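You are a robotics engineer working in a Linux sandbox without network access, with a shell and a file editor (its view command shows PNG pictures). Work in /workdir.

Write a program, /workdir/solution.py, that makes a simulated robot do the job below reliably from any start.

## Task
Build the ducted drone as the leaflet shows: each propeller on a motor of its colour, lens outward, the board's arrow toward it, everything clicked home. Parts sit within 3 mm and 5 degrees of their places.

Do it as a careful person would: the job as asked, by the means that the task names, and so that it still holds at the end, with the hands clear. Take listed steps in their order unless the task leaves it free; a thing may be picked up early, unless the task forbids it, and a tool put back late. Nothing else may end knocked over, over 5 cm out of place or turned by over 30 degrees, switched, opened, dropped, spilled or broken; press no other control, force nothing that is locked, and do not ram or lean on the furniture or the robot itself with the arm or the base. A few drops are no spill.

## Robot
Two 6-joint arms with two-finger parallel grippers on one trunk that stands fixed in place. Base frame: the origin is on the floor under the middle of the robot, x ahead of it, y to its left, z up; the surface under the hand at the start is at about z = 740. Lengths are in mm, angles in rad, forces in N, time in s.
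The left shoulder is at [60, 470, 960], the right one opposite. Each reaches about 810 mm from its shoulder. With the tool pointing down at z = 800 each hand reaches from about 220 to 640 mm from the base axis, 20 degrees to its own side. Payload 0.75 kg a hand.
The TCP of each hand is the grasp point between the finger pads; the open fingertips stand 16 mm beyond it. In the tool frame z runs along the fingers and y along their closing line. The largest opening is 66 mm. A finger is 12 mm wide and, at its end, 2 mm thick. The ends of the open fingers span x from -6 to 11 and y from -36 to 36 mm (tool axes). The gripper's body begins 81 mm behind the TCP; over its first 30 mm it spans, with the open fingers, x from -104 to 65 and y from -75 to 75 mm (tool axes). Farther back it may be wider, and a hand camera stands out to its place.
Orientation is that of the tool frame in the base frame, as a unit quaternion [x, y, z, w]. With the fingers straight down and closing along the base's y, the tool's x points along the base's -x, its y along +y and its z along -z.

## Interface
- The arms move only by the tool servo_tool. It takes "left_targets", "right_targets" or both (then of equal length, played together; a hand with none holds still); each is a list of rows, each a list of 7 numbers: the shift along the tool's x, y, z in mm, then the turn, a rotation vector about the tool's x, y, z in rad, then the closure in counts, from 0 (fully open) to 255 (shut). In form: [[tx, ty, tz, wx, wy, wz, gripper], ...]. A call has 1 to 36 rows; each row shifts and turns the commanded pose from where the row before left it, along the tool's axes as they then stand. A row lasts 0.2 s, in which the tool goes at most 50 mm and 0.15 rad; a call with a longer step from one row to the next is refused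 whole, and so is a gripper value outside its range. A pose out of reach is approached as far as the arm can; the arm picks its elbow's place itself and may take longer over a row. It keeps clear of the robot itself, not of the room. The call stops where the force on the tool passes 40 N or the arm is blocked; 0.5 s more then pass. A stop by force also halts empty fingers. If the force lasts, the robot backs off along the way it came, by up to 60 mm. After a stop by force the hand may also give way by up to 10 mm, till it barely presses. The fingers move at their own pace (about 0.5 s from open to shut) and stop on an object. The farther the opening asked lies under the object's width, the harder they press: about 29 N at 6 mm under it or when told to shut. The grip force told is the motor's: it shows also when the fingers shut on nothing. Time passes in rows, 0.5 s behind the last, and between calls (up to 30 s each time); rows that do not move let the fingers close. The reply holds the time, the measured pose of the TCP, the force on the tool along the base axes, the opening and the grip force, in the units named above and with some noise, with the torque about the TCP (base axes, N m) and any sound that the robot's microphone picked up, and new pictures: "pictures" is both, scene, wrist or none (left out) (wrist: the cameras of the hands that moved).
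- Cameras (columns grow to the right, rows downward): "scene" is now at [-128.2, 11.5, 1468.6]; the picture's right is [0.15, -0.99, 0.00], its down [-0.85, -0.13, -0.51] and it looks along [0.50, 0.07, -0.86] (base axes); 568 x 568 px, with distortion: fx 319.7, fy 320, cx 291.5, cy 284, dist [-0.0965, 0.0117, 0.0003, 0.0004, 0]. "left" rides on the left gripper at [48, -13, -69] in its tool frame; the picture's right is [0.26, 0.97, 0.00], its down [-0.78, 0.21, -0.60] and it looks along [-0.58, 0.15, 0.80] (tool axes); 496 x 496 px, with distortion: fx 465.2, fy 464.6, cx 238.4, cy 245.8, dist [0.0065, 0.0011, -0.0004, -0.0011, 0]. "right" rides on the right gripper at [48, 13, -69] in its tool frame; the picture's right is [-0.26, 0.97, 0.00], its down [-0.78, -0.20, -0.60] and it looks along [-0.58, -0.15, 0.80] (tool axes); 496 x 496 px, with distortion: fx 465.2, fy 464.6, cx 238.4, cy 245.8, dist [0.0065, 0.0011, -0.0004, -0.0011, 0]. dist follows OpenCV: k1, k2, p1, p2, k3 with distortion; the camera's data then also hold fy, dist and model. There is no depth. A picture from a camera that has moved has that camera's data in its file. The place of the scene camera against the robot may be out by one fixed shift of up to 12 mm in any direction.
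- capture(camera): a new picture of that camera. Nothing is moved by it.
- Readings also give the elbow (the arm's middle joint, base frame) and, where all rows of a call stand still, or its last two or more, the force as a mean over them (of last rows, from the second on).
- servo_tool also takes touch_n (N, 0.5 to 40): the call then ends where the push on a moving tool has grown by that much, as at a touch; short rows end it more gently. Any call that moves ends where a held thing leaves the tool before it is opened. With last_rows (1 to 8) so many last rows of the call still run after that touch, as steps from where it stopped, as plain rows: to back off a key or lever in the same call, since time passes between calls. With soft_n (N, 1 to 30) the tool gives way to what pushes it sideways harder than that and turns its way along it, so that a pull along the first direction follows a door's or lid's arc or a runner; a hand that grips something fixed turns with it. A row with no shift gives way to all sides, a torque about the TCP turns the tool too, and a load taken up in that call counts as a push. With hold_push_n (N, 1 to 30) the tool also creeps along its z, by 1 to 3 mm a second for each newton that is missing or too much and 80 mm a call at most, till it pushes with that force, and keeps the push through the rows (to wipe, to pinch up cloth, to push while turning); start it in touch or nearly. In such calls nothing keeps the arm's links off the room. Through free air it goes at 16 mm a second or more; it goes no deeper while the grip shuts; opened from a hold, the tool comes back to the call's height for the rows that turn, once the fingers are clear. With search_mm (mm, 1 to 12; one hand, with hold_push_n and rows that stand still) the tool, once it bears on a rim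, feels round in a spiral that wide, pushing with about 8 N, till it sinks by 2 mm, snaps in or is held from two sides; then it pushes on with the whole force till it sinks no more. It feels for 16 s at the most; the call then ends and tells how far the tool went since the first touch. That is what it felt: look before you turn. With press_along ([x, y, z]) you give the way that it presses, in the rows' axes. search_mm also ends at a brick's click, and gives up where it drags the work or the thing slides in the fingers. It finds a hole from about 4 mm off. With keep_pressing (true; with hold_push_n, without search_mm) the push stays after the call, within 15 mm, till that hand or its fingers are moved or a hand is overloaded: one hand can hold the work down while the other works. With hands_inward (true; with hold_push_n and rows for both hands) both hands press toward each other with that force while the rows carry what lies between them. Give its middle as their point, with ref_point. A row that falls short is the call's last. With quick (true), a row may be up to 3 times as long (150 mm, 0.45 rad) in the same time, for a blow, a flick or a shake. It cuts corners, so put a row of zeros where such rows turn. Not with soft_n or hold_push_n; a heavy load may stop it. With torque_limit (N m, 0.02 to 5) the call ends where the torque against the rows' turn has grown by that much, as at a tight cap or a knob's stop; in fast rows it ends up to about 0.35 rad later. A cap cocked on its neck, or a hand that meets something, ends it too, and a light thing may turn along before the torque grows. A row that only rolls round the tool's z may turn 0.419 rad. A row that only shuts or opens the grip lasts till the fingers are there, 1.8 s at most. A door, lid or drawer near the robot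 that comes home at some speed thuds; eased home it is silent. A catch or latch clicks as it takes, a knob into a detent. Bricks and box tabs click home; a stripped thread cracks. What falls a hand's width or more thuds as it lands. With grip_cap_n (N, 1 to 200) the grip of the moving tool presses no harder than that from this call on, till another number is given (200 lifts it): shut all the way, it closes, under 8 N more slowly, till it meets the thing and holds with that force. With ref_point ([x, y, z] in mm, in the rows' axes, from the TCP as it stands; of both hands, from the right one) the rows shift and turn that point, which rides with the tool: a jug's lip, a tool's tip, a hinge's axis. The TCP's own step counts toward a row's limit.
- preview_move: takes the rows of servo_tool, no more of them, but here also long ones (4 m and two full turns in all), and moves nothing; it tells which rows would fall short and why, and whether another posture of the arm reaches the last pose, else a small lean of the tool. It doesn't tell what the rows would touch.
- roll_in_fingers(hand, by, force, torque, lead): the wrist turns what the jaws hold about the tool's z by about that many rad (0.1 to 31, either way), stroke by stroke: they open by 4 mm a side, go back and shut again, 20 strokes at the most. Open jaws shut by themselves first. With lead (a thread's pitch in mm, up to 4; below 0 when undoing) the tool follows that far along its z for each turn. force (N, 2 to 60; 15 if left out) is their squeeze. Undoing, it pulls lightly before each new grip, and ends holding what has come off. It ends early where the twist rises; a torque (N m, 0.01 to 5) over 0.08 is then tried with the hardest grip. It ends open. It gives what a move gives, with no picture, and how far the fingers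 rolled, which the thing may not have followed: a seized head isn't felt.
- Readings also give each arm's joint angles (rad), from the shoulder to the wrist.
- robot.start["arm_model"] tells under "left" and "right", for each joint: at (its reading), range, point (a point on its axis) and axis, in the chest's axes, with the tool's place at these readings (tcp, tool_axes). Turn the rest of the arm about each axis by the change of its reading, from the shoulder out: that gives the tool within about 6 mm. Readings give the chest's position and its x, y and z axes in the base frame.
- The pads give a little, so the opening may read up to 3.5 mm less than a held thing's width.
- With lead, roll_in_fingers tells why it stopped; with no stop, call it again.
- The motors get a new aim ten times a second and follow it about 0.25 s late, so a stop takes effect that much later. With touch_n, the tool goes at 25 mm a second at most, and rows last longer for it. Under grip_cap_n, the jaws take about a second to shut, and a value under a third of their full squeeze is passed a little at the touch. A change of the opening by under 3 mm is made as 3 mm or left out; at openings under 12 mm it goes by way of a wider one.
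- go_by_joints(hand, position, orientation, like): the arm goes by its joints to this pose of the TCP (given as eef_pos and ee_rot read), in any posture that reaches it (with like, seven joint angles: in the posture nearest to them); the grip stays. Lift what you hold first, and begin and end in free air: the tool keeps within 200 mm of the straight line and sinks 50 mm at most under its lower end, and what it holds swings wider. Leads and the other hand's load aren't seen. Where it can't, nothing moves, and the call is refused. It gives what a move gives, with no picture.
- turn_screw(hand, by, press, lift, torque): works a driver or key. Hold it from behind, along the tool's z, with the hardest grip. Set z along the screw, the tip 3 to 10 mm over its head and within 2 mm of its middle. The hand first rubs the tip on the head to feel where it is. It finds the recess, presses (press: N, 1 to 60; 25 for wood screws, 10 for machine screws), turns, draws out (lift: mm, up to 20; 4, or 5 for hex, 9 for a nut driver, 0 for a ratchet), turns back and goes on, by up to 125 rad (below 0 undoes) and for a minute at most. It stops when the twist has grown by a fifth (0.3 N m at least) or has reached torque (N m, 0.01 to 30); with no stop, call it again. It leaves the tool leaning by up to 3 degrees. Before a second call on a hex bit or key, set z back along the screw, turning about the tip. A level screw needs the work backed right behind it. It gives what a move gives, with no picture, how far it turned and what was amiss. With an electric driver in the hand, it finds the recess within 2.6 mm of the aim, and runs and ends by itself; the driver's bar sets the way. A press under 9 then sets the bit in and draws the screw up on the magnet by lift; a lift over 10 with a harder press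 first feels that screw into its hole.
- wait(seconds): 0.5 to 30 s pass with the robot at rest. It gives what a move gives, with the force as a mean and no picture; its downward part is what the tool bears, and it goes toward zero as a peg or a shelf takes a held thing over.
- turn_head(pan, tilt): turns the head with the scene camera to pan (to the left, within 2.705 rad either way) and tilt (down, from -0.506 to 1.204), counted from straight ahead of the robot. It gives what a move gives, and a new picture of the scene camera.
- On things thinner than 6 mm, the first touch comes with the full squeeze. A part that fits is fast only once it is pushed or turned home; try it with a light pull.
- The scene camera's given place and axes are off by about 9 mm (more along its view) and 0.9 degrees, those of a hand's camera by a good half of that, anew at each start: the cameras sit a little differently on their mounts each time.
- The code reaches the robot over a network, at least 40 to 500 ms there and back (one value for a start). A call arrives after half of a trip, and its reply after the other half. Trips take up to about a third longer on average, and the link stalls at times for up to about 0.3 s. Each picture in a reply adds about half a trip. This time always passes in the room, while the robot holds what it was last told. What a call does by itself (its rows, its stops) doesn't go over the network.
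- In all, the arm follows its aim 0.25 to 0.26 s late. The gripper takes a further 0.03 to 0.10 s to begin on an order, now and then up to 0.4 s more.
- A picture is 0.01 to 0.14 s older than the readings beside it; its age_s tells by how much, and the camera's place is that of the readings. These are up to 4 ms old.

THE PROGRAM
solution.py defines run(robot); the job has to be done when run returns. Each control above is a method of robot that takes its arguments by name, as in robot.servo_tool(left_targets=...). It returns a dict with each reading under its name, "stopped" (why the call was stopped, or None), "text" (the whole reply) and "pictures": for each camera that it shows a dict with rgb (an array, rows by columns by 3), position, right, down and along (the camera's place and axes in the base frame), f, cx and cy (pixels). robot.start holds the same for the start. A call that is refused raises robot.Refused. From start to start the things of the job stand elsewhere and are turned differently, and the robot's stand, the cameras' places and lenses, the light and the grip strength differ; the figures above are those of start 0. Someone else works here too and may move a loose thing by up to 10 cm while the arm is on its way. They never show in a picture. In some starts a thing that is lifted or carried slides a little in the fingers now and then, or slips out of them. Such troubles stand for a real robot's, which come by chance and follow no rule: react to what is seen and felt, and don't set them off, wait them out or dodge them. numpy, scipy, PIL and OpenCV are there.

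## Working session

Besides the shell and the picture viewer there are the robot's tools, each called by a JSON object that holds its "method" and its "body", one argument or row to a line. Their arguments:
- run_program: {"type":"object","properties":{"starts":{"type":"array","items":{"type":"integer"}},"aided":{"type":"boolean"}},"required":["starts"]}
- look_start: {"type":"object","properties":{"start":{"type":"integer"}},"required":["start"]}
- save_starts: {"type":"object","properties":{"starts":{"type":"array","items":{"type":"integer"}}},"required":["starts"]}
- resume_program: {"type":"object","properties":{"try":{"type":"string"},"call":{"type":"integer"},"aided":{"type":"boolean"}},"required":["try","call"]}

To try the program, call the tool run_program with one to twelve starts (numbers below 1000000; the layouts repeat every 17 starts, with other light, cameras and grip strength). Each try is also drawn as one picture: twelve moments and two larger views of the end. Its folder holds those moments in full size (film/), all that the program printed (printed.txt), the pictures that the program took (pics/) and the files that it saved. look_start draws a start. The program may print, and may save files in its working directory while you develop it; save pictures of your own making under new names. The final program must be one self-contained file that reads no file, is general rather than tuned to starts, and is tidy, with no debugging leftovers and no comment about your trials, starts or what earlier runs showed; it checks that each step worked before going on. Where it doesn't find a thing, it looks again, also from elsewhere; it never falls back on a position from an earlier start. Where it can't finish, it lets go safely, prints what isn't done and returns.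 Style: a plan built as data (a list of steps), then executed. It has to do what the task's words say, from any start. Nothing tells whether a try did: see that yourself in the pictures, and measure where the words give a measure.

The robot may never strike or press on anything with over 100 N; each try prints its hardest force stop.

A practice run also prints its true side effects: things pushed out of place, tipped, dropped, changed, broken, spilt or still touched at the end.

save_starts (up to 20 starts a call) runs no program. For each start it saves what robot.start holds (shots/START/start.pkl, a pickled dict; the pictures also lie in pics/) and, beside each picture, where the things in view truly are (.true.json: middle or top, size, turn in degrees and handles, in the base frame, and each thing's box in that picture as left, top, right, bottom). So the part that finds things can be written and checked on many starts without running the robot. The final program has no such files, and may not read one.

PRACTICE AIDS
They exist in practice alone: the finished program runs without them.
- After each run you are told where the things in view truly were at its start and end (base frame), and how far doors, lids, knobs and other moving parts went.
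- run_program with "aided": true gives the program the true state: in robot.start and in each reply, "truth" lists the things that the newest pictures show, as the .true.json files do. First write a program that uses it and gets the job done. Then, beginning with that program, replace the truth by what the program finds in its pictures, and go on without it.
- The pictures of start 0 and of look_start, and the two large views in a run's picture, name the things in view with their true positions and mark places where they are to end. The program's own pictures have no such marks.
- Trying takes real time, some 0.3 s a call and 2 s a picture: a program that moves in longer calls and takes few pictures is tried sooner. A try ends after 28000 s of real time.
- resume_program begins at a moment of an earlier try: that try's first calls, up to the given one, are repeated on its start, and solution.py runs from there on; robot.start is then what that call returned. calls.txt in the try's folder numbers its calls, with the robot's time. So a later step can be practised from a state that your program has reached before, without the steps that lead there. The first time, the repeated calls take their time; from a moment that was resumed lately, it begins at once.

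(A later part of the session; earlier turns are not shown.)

```bash
cd /workdir; sed -n 134,280p src/f_choosing.py
```

```text
        giving = reaching(giver, poses @ held) + (poses[:, 2, 3] - TABLE) / 10
        poses, giving = poses[np.argsort(giving)[:4000]], np.sort(giving)[:4000]
        costs = giving[:, None] + reaching(taker, poses[:, None] @ tips_of(grasps)) + clash
        p, g = np.unravel_index(np.argmin(costs), costs.shape)
        return Transfer(costs[p, g], taker, grasps[g], poses[p]) if np.isfinite(costs[p, g]) else NO_TRANSFER

    def clear_height(self, load, start, goal):
        """How high the fingertips must be for a load to pass over everything between two poses."""
        points, a, b = self.obstacles(load), start[:2, 3], goal[:2, 3]
        share = np.clip((points[:, :2] - a) @ (b - a) / (length(b - a) ** 2 + 1e-6), 0, 1)
        near = np.linalg.norm(points[:, :2] - a - share[:, None] * (b - a), axis=1) < 2 * load.kind.radius + 30
        hang = max(tip[2, 3] - apply(tip @ load.local, load.cloud)[:, 2].min() for tip in (start, goal))
        return points[near, 2].max(initial=TABLE + 33) + 22 + max(hang, 0)

    def free_map(self, things):
        """For each cell of the plan view, the distance to the nearest of these things or to the table's edge."""
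        taken = GRID[..., 0] < self.world.edge[0] * GRID[..., 1] + self.world.edge[1] - 12
        for thing in things:
            points = thing.cloud[thing.cloud[:, 2] > 6] if thing in self.world.trays else thing.cloud
            taken[cells(apply(thing.pose, points))] = True
        return ndimage.distance_transform_edt(~taken) * CELL

    def rest_places(self, thing, avoid=()):
        """Poses round about the trays in which a thing could be put down clear of everything, and the cost of each."""
        world, kind = self.world, thing.kind
        free = self.free_map(world.known(thing))
        for point in avoid:
            free = np.minimum(free, np.linalg.norm(GRID - point[:2], axis=2) - 45)
        x, y, _ = np.vstack([apply(tray.pose, tray.cloud) for tray in world.trays]).T
        low = np.array([world.edge[1] + 25, y.min() - 140]) + kind.radius
        high = x.max(), y.max() + 140 - kind.radius
        spots, free = GRID[::8, ::8].reshape(-1, 2), free[::8, ::8].ravel() - kind.radius
        costs = np.linalg.norm(spots - thing.middle[:2], axis=1) / 30 + np.clip(30 - free, 0, None)
        reaches = np.array([np.linalg.norm(spots - arm.shoulder[:2], axis=1) for arm in world.arms])
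        costs += np.abs(reaches - 440).min(0) / 10
        costs[(free < 6) | ((spots < low) | (spots > high)).any(1)] = np.inf
        up = -thing.local[2, :3] if thing.holder else thing.pose[2, :3]
        rolls = kind is ANTENNA and abs(up[2]) < 0.7
        ups = np.array([sign * rest[2] for rest in kind.rests for sign in (1, -1)])
        level = pose(righting(up * (1, 1, 0) if rolls else ups[np.argmax(ups @ up)]))
        level[:3, 3] = -apply(level, kind.middle) * (1, 1, 0) - apply(level, kind.mesh.points)[:, 2].min() * UP
        chosen = [i for i in np.argsort(costs)[:60] if costs[i] < np.inf]
        poses = [flat(*spots[i], world.floor(np.r_[spots[i], TABLE]), yaw) @ level
                 for i in chosen for yaw in range(0, 360, 30)]
        return poses, np.repeat(costs[chosen], 12)

    def taking(self, thing, seats, without=None):
        """The best way to take a part: toward its seats if it stands upright, else just up into the air."""
        kind = thing.kind
        if thing.pose[2, 2] > 0.7:
            return self.transfer(thing, kind.grasps, seats, without=without)
        holds = [hold for hold in kind.holds if (thing.pose @ hold.tip)[2, 2] < -0.7 and leaves_room(hold, kind.grasps)]
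        return self.transfer(thing, holds, [raised(thing.pose, 60)], without=without)

    def clearing(self, thing, avoid):
        """The best way to put a thing down away from these points."""
        return self.transfer(thing, thing.kind.holds, *self.rest_places(thing, avoid))

    def detour(self, thing, seats):
        """The best way to put a thing down where a hand can take it on to one of its seats."""
        poses, costs = self.rest_places(thing)
        grasps = thing.kind.grasps
        if not poses or thing.pose[2, 2] < 0.7:
            return self.transfer(thing, thing.kind.holds, poses, costs + 40)
        onward = [(effort(arm, poses, grasps) + effort(arm, seats, grasps).min(0) + grasp_costs(grasps)).min(1)
                  for arm in self.world.arms]
        return self.transfer(thing, thing.kind.holds, poses, costs + np.min(onward, axis=0))

    def preparation(self, thing, seats):
        """What to move first, and how, so that a part is easier to take: the part itself or a neighbour."""
        options = [(thing, self.detour(thing, seats))]
        for other in self.world.known(thing, self.world.chassis, *self.world.trays):
            if length(other.middle - thing.middle) < other.kind.radius + thing.kind.radius + 70:
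                cost = self.taking(thing, seats, without=other).cost
                if cost < 60:
                    away = self.clearing(other, [thing.middle])
                    options.append((other, away._replace(cost=away.cost + cost)))
        return min(options, key=lambda option: option[1].cost)

    def awkwardness(self, poses):
        """How hard the drone would be to build with the chassis at each of these poses."""
        right, left = self.world.arms

        def stretch(arm, point):
            out = np.linalg.norm((poses @ np.r_[point, 0, 1])[:, :2] - arm.shoulder[:2], axis=1)
            return np.clip(out - 560, 0, None) / 20 + np.clip(out - 640, 0, None) ** 2 / 100

        cost = sum(stretch(right, motor) + 0.7 * stretch(left, motor) for motor in MOTORS)
        cost += 2 * stretch(left, (TAIL, 0))
        for kind, x, z in (BOARD, 0, DECK), (CAMERA, NOSE, DECK), (CANOPY, 0, DECK), (BATTERY, 0, POCKET):
            costs = effort(right, poses @ flat(x, z=z), kind.grasps) + grasp_costs(kind.grasps)
            cost += np.minimum(costs.min(1), 80)
        return cost

    def workplace(self):
        """Where to slide the chassis: the transfer, how much easier it makes the work, and what lies in the way."""
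        world, chassis = self.world, self.world.chassis
        (x, y), yaw = chassis.middle[:2], heading(chassis.pose[:3, 0])
        turns = yaw + np.arange(-45, 46, 15)
        goals = np.array(list(itertools.product(range(280, 480, 10), range(-150, 150, 10), turns)))
        loose = [thing for thing in world.known(chassis, *world.trays) if length(thing.middle - chassis.middle) < 400]
        steps = np.linspace(0, 1, 15)[:, None, None] * (goals - (x, y, yaw)) + (x, y, yaw)
        centres = np.array([complex(*centre) for centre in (*MOTORS, (35, 0), (-35, 0))])
        turned = np.exp(1j * np.radians(steps[..., 2:])) * centres
        discs = np.stack([steps[..., :1] + turned.real, steps[..., 1:2] + turned.imag], -1)

        def clearance(things):
            free = self.free_map(things)[cells(discs)].min(2) - 43
            return np.minimum(free[-1], (free + np.maximum(8 - free[0], 0) * np.linspace(1, 0, 15)[:, None]).min(0))

        free, blocked = clearance(world.trays), [(thing, clearance([thing]) < 5) for thing in loose]
        usable = np.nonzero(free > 5)[0]
        poses = np.array([flat(a, b, TABLE, turn) for a, b, turn in goals[usable]] + [chassis.pose])
        costs = self.awkwardness(poses)
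        extra = np.clip(18 - free, 0, None) * 0.6 + np.abs(goals[:, 2] - yaw) / 15 + sum(15 * hit for _, hit in blocked)
        extra = extra[usable]
        best = np.argsort(costs[:-1] + extra)[:40]
        if not len(best):
            return NO_TRANSFER, 0.0, [], []
        transfer = self.transfer(chassis, CHASSIS.grasps, poses[best], 2 * (costs[best] + extra[best]))
        if transfer.arm is None:
            return transfer, 0.0, [], []
        i = best[np.argmin(np.abs(poses[best] - transfer.target).sum((1, 2)))]
        swept = discs[:, usable[i]].reshape(-1, 2)
        note('workplace', describe(transfer.target), transfer.arm.side, 'cost %.0f from %.0f free %.0f' % (costs[i], costs[-1], free[usable[i]]))  # dev
        return transfer, costs[-1] - costs[i], [thing for thing, hit in blocked if hit[usable[i]]], swept

    def viewpoint(self, arm, point, distance):
        """A pose in which the hand's camera has a point in the middle of its picture, or None."""
        offset = arm.mount[:3, 3] + distance * arm.mount[:3, 2]
        leans, tips = [], []
        for yaw, lean in itertools.product(range(0, 360, 15), (-12, 0, 12, 24)):
            tip = pointing_down(point, yaw, lean) @ flat(*-offset)
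            leans.append(abs(lean + 6) / 3)
            tips.append(raised(tip, max(TABLE + 85 - tip[2, 3], 0)))
        costs = arm.strain(np.array(tips)) + leans + 3 * np.abs(arm.solve(np.array(tips))[:, 5])
        return tips[np.nanargmin(costs)] if np.isfinite(costs).any() else None


def cells(points):
    """The indices in the plan view of these points."""
    index = np.clip(np.round((points[..., :2] - GRID[0, 0]) / CELL).astype(int), 0, np.array(GRID.shape[:2]) - 1)
    return index[..., 0], index[..., 1]
```

```bash
cd /workdir && ls src && wc -l src/*.py && cat build.py && grep -n "loosen" src/*.py
```

```text
a_geometry.py
b_shapes.py
c_pictures.py
c_s_kinds.py
d_robot.py
e_world.py
f_choosing.py
g_skills.py
h_job.py
   115 src/a_geometry.py
   187 src/b_shapes.py
   238 src/c_pictures.py
   123 src/c_s_kinds.py
   428 src/d_robot.py
   325 src/e_world.py
   278 src/f_choosing.py
   365 src/g_skills.py
   175 src/h_job.py
  2234 total
"""build.py [dev main file]: joins src/*.py into solution.py; with no argument it is the final form."""
import glob,sys,re
def source(): return ''.join(open(f).read() for f in sorted(glob.glob('/workdir/src/*.py')))
def final(): return ''.join(l for l in source().splitlines(True) if not l.rstrip().endswith('# dev')).rstrip('\n')+'\n'
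def dev(main=None): return source()+'\n'+open('/workdir/devtail.py').read()+(open(main).read() if main else '')
if __name__=='__main__':
    a=sys.argv[1:]
    open('/workdir/solution.py','w').write(final() if not a else dev(None if a[0]=='dev' else a[0]))
    compile(open('/workdir/solution.py').read(),'solution.py','exec')
src/d_robot.py:18:        self.loosen(key, covariance)
src/d_robot.py:26:    def loosen(self, key, covariance, keep=1.0):
src/d_robot.py:261:        self.beliefs.loosen(self.side + ' drift', spread(0.25, 1.0))
src/d_robot.py:267:        self.beliefs.loosen(self.side + ' joints', np.diag(np.radians([0] + [0.25] * 5) ** 2))
src/d_robot.py:299:        self.beliefs.loosen(self.side + ' drift', (1 - keep ** 2) * self.DRIFT, keep)
src/e_world.py:62:    def loosened(self):
src/e_world.py:173:        self.beliefs.loosen(thing.name, doubt)
src/e_world.py:266:                self.beliefs.loosen(thing.name, spread((0, 0, 60), (300, 300, 0)))
src/h_job.py:86:        for other in world.loosened():
```

```bash
cd /workdir && cat src/a_geometry.py src/d_robot.py
```

```text
"""Builds the ducted drone with two arms, guided by the scene camera and the hand cameras.

The job is the list PLAN at the end of this file. Things are found by laying models of their shapes on the edges in the
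pictures; one Kalman filter holds their poses together with the errors of the arms' readings and of the cameras' places.
A part counts as fitted once it is seen in its seat and, where it has a catch, was heard to click.

Lengths are in mm and angles in rad, unless a name says degrees. A pose is a 4 x 4 matrix. The pose of a hand is
that of its tip frame: the tool's axes, with the origin midway between the fingertips.
"""
import contextlib
import functools
import itertools
from collections import namedtuple

import cv2
import numpy as np
from scipy import ndimage, spatial
from scipy.spatial.transform import Rotation

TABLE = 740.0
UP = np.array([0.0, 0.0, 1.0])
AHEAD = np.array([450.0, 0.0, TABLE])


class Setback(Exception):
    """An attempt did not work; the step can be tried again."""


# ====================================================================== poses
def rot(vector):
    return cv2.Rodrigues(np.asarray(vector, float).reshape(3))[0]


def rotvec(R):
    return Rotation.from_matrix(R).as_rotvec()


def rx(angle):
    return rot([angle, 0, 0])


def ry(angle):
    return rot([0, angle, 0])


def rz(angle):
    return rot([0, 0, angle])


def righting(direction):
    """The shortest turn that makes a direction point up."""
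    axis = np.cross(direction, UP) + (1e-9, 0, 0)
    return rot(axis / length(axis) * np.arctan2(length(axis), direction[2]))


def pose(R=None, p=(0, 0, 0)):
    T = np.eye(4)
    T[:3, 3] = p
    if R is not None:
        T[:3, :3] = R
    return T


def flat(x=0.0, y=0.0, z=0.0, degrees=0.0):
    """An upright pose."""
    return pose(rz(np.radians(degrees)), (x, y, z))


def pointing_down(p, yaw_degrees, lean_degrees):
    """A hand at p whose fingers lean from straight down toward the given compass direction."""
    return pose(rz(np.radians(yaw_degrees)) @ ry(np.radians(180 - lean_degrees)), p)


def raised(T, height):
    return flat(z=height) @ T


def inv(T):
    return pose(T[:3, :3].T, -T[:3, :3].T @ T[:3, 3])


def apply(T, points):
    return np.asarray(points, float) @ T[:3, :3].T + T[:3, 3]


def nudge(step, about=(0, 0, 0)):
    """The move made of a turn (step[:3]) round a point and a shift (step[3:])."""
    R = rot(step[:3])
    return pose(R, about - R @ about + step[3:])


def twist(T, about):
    """The turn round a point and the shift that make up the move T."""
    return np.r_[rotvec(T[:3, :3]), apply(T, about) - about]


def lever(R, origin, point):
    """Maps a small move given in the axes R round origin to the same move in base axes round point."""
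    return np.block([[R, np.zeros((3, 3))], [np.cross(R.T, point - origin).T, R]])


def spread(degrees, mm):
    """The covariance of a small turn and shift."""
    return np.diag(np.r_[np.broadcast_to(np.radians(degrees), 3), np.broadcast_to(mm, 3)] ** 2)


def length(vector):
    return float(np.linalg.norm(vector))


def heading(vector):
    """The compass direction of a vector, in degrees."""
    return float(np.degrees(np.arctan2(vector[1], vector[0])))


# ====================================================================== the robot
class Filter:
    """A Kalman filter over named groups of six small unknowns."""

    def __init__(self):
        self.slots, self.x, self.P = {}, np.zeros(0), np.zeros((0, 0))

    def __getitem__(self, key):
        return self.x[self.slots[key]]

    def reset(self, key, covariance, terms=()):
        """Start a group anew, with the errors of these terms and a doubt of its own."""
        if key not in self.slots:
            self.slots[key] = slice(len(self.x), len(self.x) + 6)
            self.x, self.P = np.pad(self.x, (0, 6)), np.pad(self.P, (0, 6))
        self.x[self.slots[key]] = 0
        self.recast(key, terms)
        self.loosen(key, covariance)

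    def recast(self, key, terms):
        """Let the error of a group be the sum of these terms."""
        slot, H = self.slots[key], self.rows(terms)
        self.P[slot] = H @ self.P
        self.P[:, slot] = self.P @ H.T

    def loosen(self, key, covariance, keep=1.0):
        """Keep a share of what is known of a group, and add to its doubt."""
        slot = self.slots[key]
        self.x[slot] *= keep
        self.P[slot] *= keep
        self.P[:, slot] *= keep
        self.P[slot, slot] += covariance

    def renew(self, key, covariance, terms):
        """Forget what was learned of those unknowns of a group that this doubt covers; other groups go along."""
        along = self.rows([(key, np.eye(6))] + [(name, slopes.T) for name, slopes in terms]).T
        self.x -= along @ (self[key] * np.sign(np.diag(covariance)))
        self.P += along @ covariance @ along.T

    def rows(self, terms):
        """The slopes of some groups, laid out over all unknowns."""
        H = np.zeros((6, len(self.x)))
        for key, slopes in terms:
            H[:, self.slots[key]] += slopes
        return H

    def update(self, H, noise, info, residual):
        """Take in a fit that was made under this filter's prior; residual() tells how far it lies from the estimate."""
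        S = H @ self.P @ H.T + noise
        gain, left_over = self.P @ H.T @ np.linalg.inv(S), noise @ np.linalg.solve(S, residual())
        for _ in range(3):
            self.x += gain @ (residual() - left_over)
        across = H @ self.P
        self.P -= across.T @ np.linalg.solve(np.eye(6) + info @ S, info) @ across
        self.P = (self.P + self.P.T) / 2


ACROSS = np.diag([0, 0, 1, 1, 1, 0])


class Thing:
    """A thing whose pose is estimated: in the base frame, in the hand that holds it, or on the base it is mounted to.

    eye is the head or arm that saw it last, last is where to begin looking for it, confirmed tells that it was seen
    again since it was found, tried lists the grasps used on it, upset tells that it may have fallen over, and clicks is
    how many clicks had been heard before it was fitted.
    """

    def __init__(self, name, kind, beliefs):
        self.name, self.kind, self.beliefs = name, kind, beliefs
        self.mesh, self.cloud = kind.mesh, kind.mesh.cloud()
        self.holder = self.guess = self.base = self.eye = self.clicks = None
        self.last, self.confirmed, self.tried, self.upset = AHEAD, False, [], False

    def lose(self):
        """Forget the pose, but keep where to begin looking."""
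        if self.confirmed:
            self.last = np.r_[self.middle[:2], TABLE]
        self.holder, self.guess, self.confirmed = None, None, False

    def put(self, T, doubt, holder=None, source=None):
        """Start anew from a pose in the base frame; doubt is given in the holder's axes.

        source is the hand or thing that the pose was reckoned from, whose errors across the table it shares.
        """
        terms = source.slopes(apply(T, self.kind.middle)) if source else []
        self.holder, self.guess = holder, T if holder is None else inv(holder.tip) @ T
        self.beliefs.reset(self.name, doubt, [(key, ACROSS @ slopes) for key, slopes in terms])

    @property
    def local(self):
        """The pose in the frame of the hand that holds it, else in the base frame."""
        return nudge(self.beliefs[self.name], apply(self.guess, self.kind.middle)) @ self.guess

    @property
    def pose(self):
        if self.base:
            return self.base.pose @ self.guess
        return self.local if self.holder is None else self.holder.tip @ self.local

    @property
    def middle(self):
        return apply(self.pose, self.kind.middle)

    def distance(self, points):
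        """How near the nearest of these points is."""
        return spatial.KDTree(apply(self.pose, self.cloud)).query(points)[0].min()

    def slopes(self, point):
        """How the thing turns round a point and shifts with each group of unknowns."""
        if self.holder is None:
            return [(self.name, lever(np.eye(3), self.middle, point))]
        return [(self.name, lever(self.holder.tip[:3, :3], self.middle, point))] + self.holder.slopes(point)


class Head:
    """The scene camera."""

    DOUBT = spread(0.8, 10)

    def __init__(self, robot, beliefs):
        self.robot, self.beliefs, self.picture, self.angles = robot, beliefs, None, None

    def look(self, pan, tilt):
        if self.angles == (pan, tilt):
            reply = self.robot.capture(camera='scene')
        else:
            reply, self.angles = self.robot.turn_head(pan=pan, tilt=tilt), (pan, tilt)
            self.beliefs.reset('head', self.DOUBT)
        self.picture = Picture(reply['pictures']['scene'], self.picture and self.picture.white)

    @property
    def camera(self):
        return self.picture.pose @ nudge(self.beliefs['head'])

    def camera_slopes(self, point):
        return [('head', lever(self.camera[:3, :3], self.camera[:3, 3], point))]

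    def mistrust(self, seen):
        """Forget where the camera was found to be; the things that it has seen go along."""
        self.beliefs.renew('head', self.DOUBT,
                           [(thing.name, ACROSS @ self.camera_slopes(thing.middle)[0][1]) for thing in seen])


HAND_BALLS = np.array([(x, side * y, z, radius) for side in (1, -1) for x, y, z, radius in
                       ((0, 30, -16, 32), (-4, 38, -60, 46), (32, 28, -106, 40), (-109, 42, -110, 10))])
BASE_FRONT, BASE_TOP = 162.0, 825.0


def base_room(tips):
    """How far a hand at these poses stays from the robot's own base."""
    centres = tips[..., :3, :3] @ HAND_BALLS[:, :3].T + tips[..., :3, 3:]
    ahead, over = centres[..., 0, :] - BASE_FRONT, centres[..., 2, :] - BASE_TOP
    distance = np.where((ahead > 0) & (over > 0), np.hypot(ahead, over), np.maximum(ahead, over))
    return (distance - HAND_BALLS[:, 3]).min(-1)


class Arm:
    """One arm. Its joints are waist, shoulder, elbow, roll, wrist and twist; q holds their readings."""

    ELBOW, FOREARM, HAND, TIP = np.array([59.55, 0, 300]), 300.0, 199.7, flat(2.5, 0, 16)
    LOW, HIGH = np.array([-2.6, -1.0, 0.4, -2.8, 0.25, -2.9]), np.array([2.6, 1.19, 2.6, 2.8, 2.1, 2.9])
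    STIFFNESS = np.array([150, 265, 227, 40, 100, 20]) * 1e3
    SLACK, SCATTER = np.array([1, 7, 4, 1, 3, 1]) / 1000, np.array([1.6, 4, 5, 2.5, 4.5, 3]) / 1000
    DRIFT = spread(0.35, 1.0)

    def __init__(self, robot, side, beliefs):
        self.robot, self.side, self.beliefs, start = robot, side, beliefs, robot.start
        self.shoulder = np.add(start['arm_model'][side]['point'][1], (0, 0, start['chest position'][2]))
        self.signs = np.array([-1, 1, 1, -1, 1, -1] if side == 'left' else [1] * 6)
        self.read(start)
        self.picture = Picture(start['pictures'][side])
        self.picture.fresh = False
        self.mount = inv(self.forward(self.q)[0] @ self.TIP) @ self.picture.pose
        self.aim, self.closure, self.grasp, self.clicks, self.pops = self.forward(self.q)[0], 0, None, 0, []
        self.way, self.learned, self.astray = np.ones(6), {1: np.zeros(6), -1: np.zeros(6)}, False
        beliefs.reset(side + ' joints', np.diag(np.radians([1, 1, 1, 2, 2, 4]) ** 2))
        beliefs.reset(side + ' tool', spread(0.7, 2))
        beliefs.reset(side + ' drift', self.DRIFT)
        beliefs.reset(side + ' mount', spread(0.35, (3.5, 3.5, 8)))
        self.fingers = Thing(side + ' fingers', FINGERS, beliefs)
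        self.fingers.put(self.tip, spread(0.05, 0.05), self)

    # ---- kinematics
    def forward(self, q):
        """The TCP's pose at these joint angles, and its turn and shift for each joint's turn."""
        waist = rz(q[0])
        upper = waist @ ry(q[1])
        fore = upper @ ry(q[2] - np.pi / 2)
        rolled = fore @ rx(q[3])
        hand = rolled @ ry(q[4])
        elbow = self.shoulder + upper @ self.ELBOW
        wrist = elbow + fore[:, 0] * self.FOREARM
        tcp = wrist + hand[:, 0] * self.HAND
        axes = np.array([UP, waist[:, 1], waist[:, 1], fore[:, 0], rolled[:, 1], hand[:, 0]])
        arms = tcp - np.array([self.shoulder, self.shoulder, elbow, wrist, wrist, wrist])
        return pose(hand @ rx(q[5]) @ ry(np.pi / 2), tcp), np.vstack([axes.T, np.cross(axes, arms).T])

    def inverse(self, tcp):
        """Joint angles for one TCP pose or a stack of them; NaN where it is too far."""
        x, y, z = np.moveaxis(tcp[..., :3, 3] - self.HAND * tcp[..., :3, 2] - self.shoulder, -1, 0)
        out, upper, fore = np.hypot(x, y), length(self.ELBOW), self.FOREARM
        far, bend = np.hypot(out, z), np.arctan2(self.ELBOW[0], self.ELBOW[2])
        far = np.where((far < upper + fore - 0.5) & (far > 50), far, np.nan)
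        waist = np.arctan2(y, x)
        shoulder = np.arctan2(out, z) - np.arccos((upper ** 2 + far ** 2 - fore ** 2) / (2 * upper * far)) - bend
        elbow = np.pi - np.arccos((upper ** 2 + fore ** 2 - far ** 2) / (2 * upper * fore)) + bend
        c, s, cp, sp = np.cos(waist), np.sin(waist), np.sin(shoulder + elbow), -np.cos(shoulder + elbow)
        axes = np.stack([c * cp, s * cp, -sp, -s, c, 0 * c, c * sp, s * sp, cp], -1).reshape(np.shape(c) + (3, 3))
        M = axes @ tcp[..., :3, :3]
        return np.stack([waist, shoulder, elbow, np.arctan2(M[..., 1, 2], -M[..., 2, 2]),
                         np.arccos(np.clip(M[..., 0, 2], -1, 1)), np.arctan2(M[..., 0, 1], -M[..., 0, 0])], -1)

    @property
    def extra(self):
        """From the TCP as read to the fingertips as they truly stand."""
        return self.TIP @ nudge(self.beliefs[self.side + ' tool'] + self.beliefs[self.side + ' drift'])

    def tip_at(self, q):
        return self.forward(q + self.beliefs[self.side + ' joints'])[0] @ self.extra

    def solve(self, tip):
        """The readings at which the fingertips truly have this pose."""
        return self.inverse(tip @ inv(self.extra)) - self.beliefs[self.side + ' joints']

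    def allows(self, q):
        return ((q > self.LOW) & (q < self.HIGH)).all(-1)

    def reading_for(self, tip):
        q = self.solve(tip)
        if not self.allows(q):
            raise Setback(f'the {self.side} arm cannot reach')
        return q

    def strain(self, tips):
        """How awkward poses are for the arm: 0 if easy, infinite if it can't take them."""
        q, room = self.solve(tips), base_room(raised(tips, -15))
        near = np.clip(1 - np.minimum(q - self.LOW, self.HIGH - q) / (0.3, 0.2, 0.3, 0.5, 0.25, 0.5), 0, 1)
        stretched = np.clip(0.85 - q[..., 2], 0, None) ** 2 * 200
        cost = 30 * (near ** 2).sum(-1) + stretched + np.abs(q[..., 5]) + np.clip(30 - room, 0, None) ** 2 / 12
        return np.where(self.allows(q) & (room > 8), cost, np.inf)

    @property
    def tip(self):
        return self.tip_at(self.q)

    @property
    def camera(self):
        return self.tip @ self.mount @ nudge(self.beliefs[self.side + ' mount'])

    def slopes(self, point):
        """How the hand turns round a point and shifts with each group of unknowns."""
        tcp, jacobian = self.forward(self.q + self.beliefs[self.side + ' joints'])
        tip = tcp @ self.extra
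        local = lever(tip[:3, :3], tip[:3, 3], point)
        return [(self.side + ' joints', lever(np.eye(3), tcp[:3, 3], point) @ jacobian),
                (self.side + ' tool', local), (self.side + ' drift', local)]

    def allow_flex(self):
        """Allow for the arm giving under a load where its readings do not show it."""
        self.beliefs.loosen(self.side + ' drift', spread(0.25, 1.0))

    def mistrust(self, seen):
        """Forget the waist's error, with which the things seen go along, and be less sure of the other joints."""
        self.beliefs.renew(self.side + ' joints', np.diag(np.radians([1, 0, 0, 0, 0, 0]) ** 2),
                           [(thing.name, self.slopes(thing.middle)[0][1]) for thing in seen])
        self.beliefs.loosen(self.side + ' joints', np.diag(np.radians([0] + [0.25] * 5) ** 2))

    def sees(self, point, margin):
        return self.picture.fresh and self.picture.shows(apply(inv(self.camera), point), margin)

    def swung(self, q, rise):
        """The readings at which the shoulder alone has raised the hand by so much."""
        return q + np.eye(6)[1] * rise / self.forward(q)[1][5, 1]

    def camera_slopes(self, point):
        camera = self.camera
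        return self.slopes(point) + [(self.side + ' mount', lever(camera[:3, :3], camera[:3, 3], point))]

    # ---- readings
    def read(self, reply):
        """Take in a reply; the TCP's position sharpens the rounded joint angles."""
        q = np.array(reply[self.side + '_joint angles'])[[0, 1, 3, 4, 5, 6]] * self.signs
        tcp, jacobian = self.forward(q)
        told = pose(Rotation.from_quat(reply[self.side + '_ee_rot']).as_matrix(), reply[self.side + '_eef_pos'])
        weights = np.repeat([1000, 12], 3)
        rows = np.vstack([weights[:, None] * jacobian, 2000 * np.eye(6)])
        errors = np.r_[weights * twist(told @ inv(tcp), tcp[:3, 3]), np.zeros(6)]
        self.q = q + np.linalg.lstsq(rows, errors, rcond=None)[0]
        self.gap = reply[self.side + '_grip_width']
        self.stopped = reply['stopped'] or next((key for key in reply if 'out of reach' in key), None)
        self.force = np.array(reply[self.side + '_ft_force'])

    def take(self, reply):
        """Take in the readings, sounds and picture that a move gave."""
        before = self.q
        self.read(reply)
        keep = np.exp(-length(self.q - before) / 0.7 - 0.003)
        self.beliefs.loosen(self.side + ' drift', (1 - keep ** 2) * self.DRIFT, keep)
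        heard = str(reply.get('heard'))
        self.clicks += heard.count('snap') + heard.count('click') - heard.count('pop')
        if 'pop' in heard:
            self.pops.append(self.tip[:3, 3])
        self.picture.fresh = self.side in reply.get('pictures', {})
        if self.picture.fresh:
            self.picture = Picture(reply['pictures'][self.side], self.picture.white)
            self.picture.fresh = True
        self.fingers.mesh = fingers_shape(self.gap)
        if self.stopped:
            self.aim, self.astray = self.forward(self.q)[0], True

    # ---- moves
    def lag(self, q, way):
        """How far each joint comes to rest from its aim after turning the given way (-1 to 1)."""
        load = np.sin(q[1] + 0.2) + 0.7 * np.sin(q[1] + q[2])
        rising = np.array([-3, 4, -1, -4, -8, -5]) / 1000 + self.learned[1]
        falling = np.array([3, 12 + 21 * load, 17, 4, 4, 5]) / 1000 + self.learned[-1]
        return falling + (rising - falling) * (1 + way) / 2

    def send(self, aims, still=0, look=False, **limits):
        """Lead the motors' aim through these joint angles, a row for each."""
        rows = []
        for q in aims:
            start, end = self.aim, self.forward(q)[0]
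            turn, shift = rotvec(start[:3, :3].T @ end[:3, :3]), end[:3, 3] - start[:3, 3]
            n = int(max(length(turn) / 0.148, length(shift) / 49)) + 1
            rows += [[*((start[:3, :3] @ rot(turn * i / n)).T @ shift / n), *(turn / n)] for i in range(n)]
            self.aim = end
        rows = [[*map(float, row), self.closure] for row in rows + [[0] * 6] * still]
        while rows:
            pictures = 'wrist' if look and len(rows) <= 36 else 'none'
            self.take(self.robot.servo_tool(**{self.side + '_targets': rows[:36]}, pictures=pictures, **limits))
            rows = [] if self.stopped else rows[36:]

    def follow(self, path, trust=0.4, **options):
        """Move through these joint readings, leading each joint by its lag, and learn the lag anew.

        A joint that is to stay has its aim drawn back a little, so that it does not slip on.
        """
        start, way = self.q, np.zeros(6)
        idle, aims = self.inverse(self.aim) - self.way * self.SLACK, []
        for i, q in enumerate(path):
            ahead = path[min(i + 1, len(path) - 1)] - (path[i - 2] if i > 1 else start)
            way = np.where(np.abs(ahead) > 0.001, np.sign(ahead), way)
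            aims.append(np.where(way == 0, idle + q - start, q - self.lag(q, way)))
        self.send(aims, **options)
        self.way = way
        self.astray |= trust > 0 and np.abs(self.q - path[-1]).max() > 0.035
        for sign in 1, -1:
            surprise = np.clip(self.q - path[-1], -0.012, 0.012) * (way == sign) * (not self.stopped)
            self.learned[sign] = np.clip(self.learned[sign] + trust * surprise, -0.015, 0.015)

    def route(self, start, goal, speed):
        """Joint readings from start to the pose goal, a row apart, with the fingertips on a straight line."""
        end, origin = self.reading_for(goal), self.tip_at(start)[:3, 3]
        rows = max(length(goal[:3, 3] - origin) / speed, np.abs(end - start).max() / 0.12)
        time = np.linspace(0, 1, int(1.25 * rows + 2.5) + 1)[1:]
        share = 0.5 * time + 0.25 * (1 - np.cos(np.pi * time))
        blended = start + share[:, None] * (end - start)
        tips = np.array([self.tip_at(q) for q in blended])
        tips[:, :3, 3] = origin + share[:, None] * (goal[:3, 3] - origin)
        lifts = np.arange(0, 90, 5)
        tips[:-1, 2, 3] += lifts[np.argmax([base_room(raised(tips[:-1], lift)) > 5 for lift in lifts], axis=0)]
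        straight = self.solve(tips)
        smooth = self.allows(straight[len(share) // 4:]).all() and np.abs(straight - blended).max() < 0.6
        return list(straight if smooth else blended)

    def move(self, *goals, speed=40.0, **options):
        """Go through these poses in free air."""
        path = [self.q]
        for goal in goals:
            path += self.route(path[-1], goal, speed)
        self.follow(path[1:], **options)
        if self.stopped:
            raise Setback(f'the {self.side} arm was stopped: {self.stopped}')

    def trim(self, goal, point, slack, tries=5):
        """Bring the hand nearer to goal() with those joints that promise most; slack is the spread allowed at point."""
        weights = np.diag(slack) ** -0.5
        for _ in range(tries):
            error = weights * twist(goal() @ inv(self.tip), point)
            if np.abs(error).max() < 1:
                return
            jacobian, options = weights[:, None] * self.slopes(point)[0][1], []
            for used in list(itertools.product((0, 1), repeat=6))[1:]:
                J = jacobian * used
                step = np.linalg.solve(J.T @ J + 300 * np.eye(6), J.T @ error)
                left_over = ((error - J @ step) ** 2).sum() + ((J * self.SCATTER) ** 2).sum() / 3
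                options.append((left_over + 99 * (np.abs(step).max() < 0.002), step))
            step = min(options, key=lambda option: option[0])[1]
            q0, w0 = self.q, self.way  # dev
            self.follow([self.q + step * 0.6, self.q + step], trust=0.5, still=1)
            note('   trim', error / weights * DEG, 'way', w0.astype(int), 'ask', np.round(1000 * step, 1), 'got', np.round(1000 * (self.q - q0), 1))  # dev

    def press(self, point, force, rows=4, **options):
        """Press straight down on a point by leading each joint as far as its softness asks."""
        lead = self.slopes(point)[0][1][5] * -force / self.STIFFNESS
        start = self.inverse(self.aim)
        end = np.where(np.abs(lead) > 0.003, self.q + lead - self.lag(self.q, np.sign(lead)), start)
        self.send([start + (end - start) * (i + 1) / rows for i in range(rows)], **options)

    def relax(self):
        """Stop pressing, without a move."""
        self.send([self.q - self.lag(self.q, 0)])
        self.way = np.zeros(6)

    def look(self):
        self.send([], still=1, look=True)

    def ask_gap(self, gap):
        """Set the opening that the fingers take during the next rows."""
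        self.closure = int(np.clip(round(255 * (1 - gap / 66)), 0, 255))

    def set_gap(self, gap, **options):
        self.ask_gap(gap)
        self.send([], still=3, **options)

    def jump(self, tip):
        """Go to a pose by the joints, which also makes the motors' aim known."""
        q = self.solve(tip)
        aim = self.forward(q - self.lag(q, 0))[0]
        reply = self.robot.go_by_joints(hand=self.side, position=aim[:3, 3].tolist(),
                                        orientation=Rotation.from_matrix(aim[:3, :3]).as_quat().tolist(),
                                        like=np.insert(q * self.signs, 2, 0).tolist())
        self.aim, self.astray, self.way = aim, False, np.zeros(6)
        self.take(reply)
```

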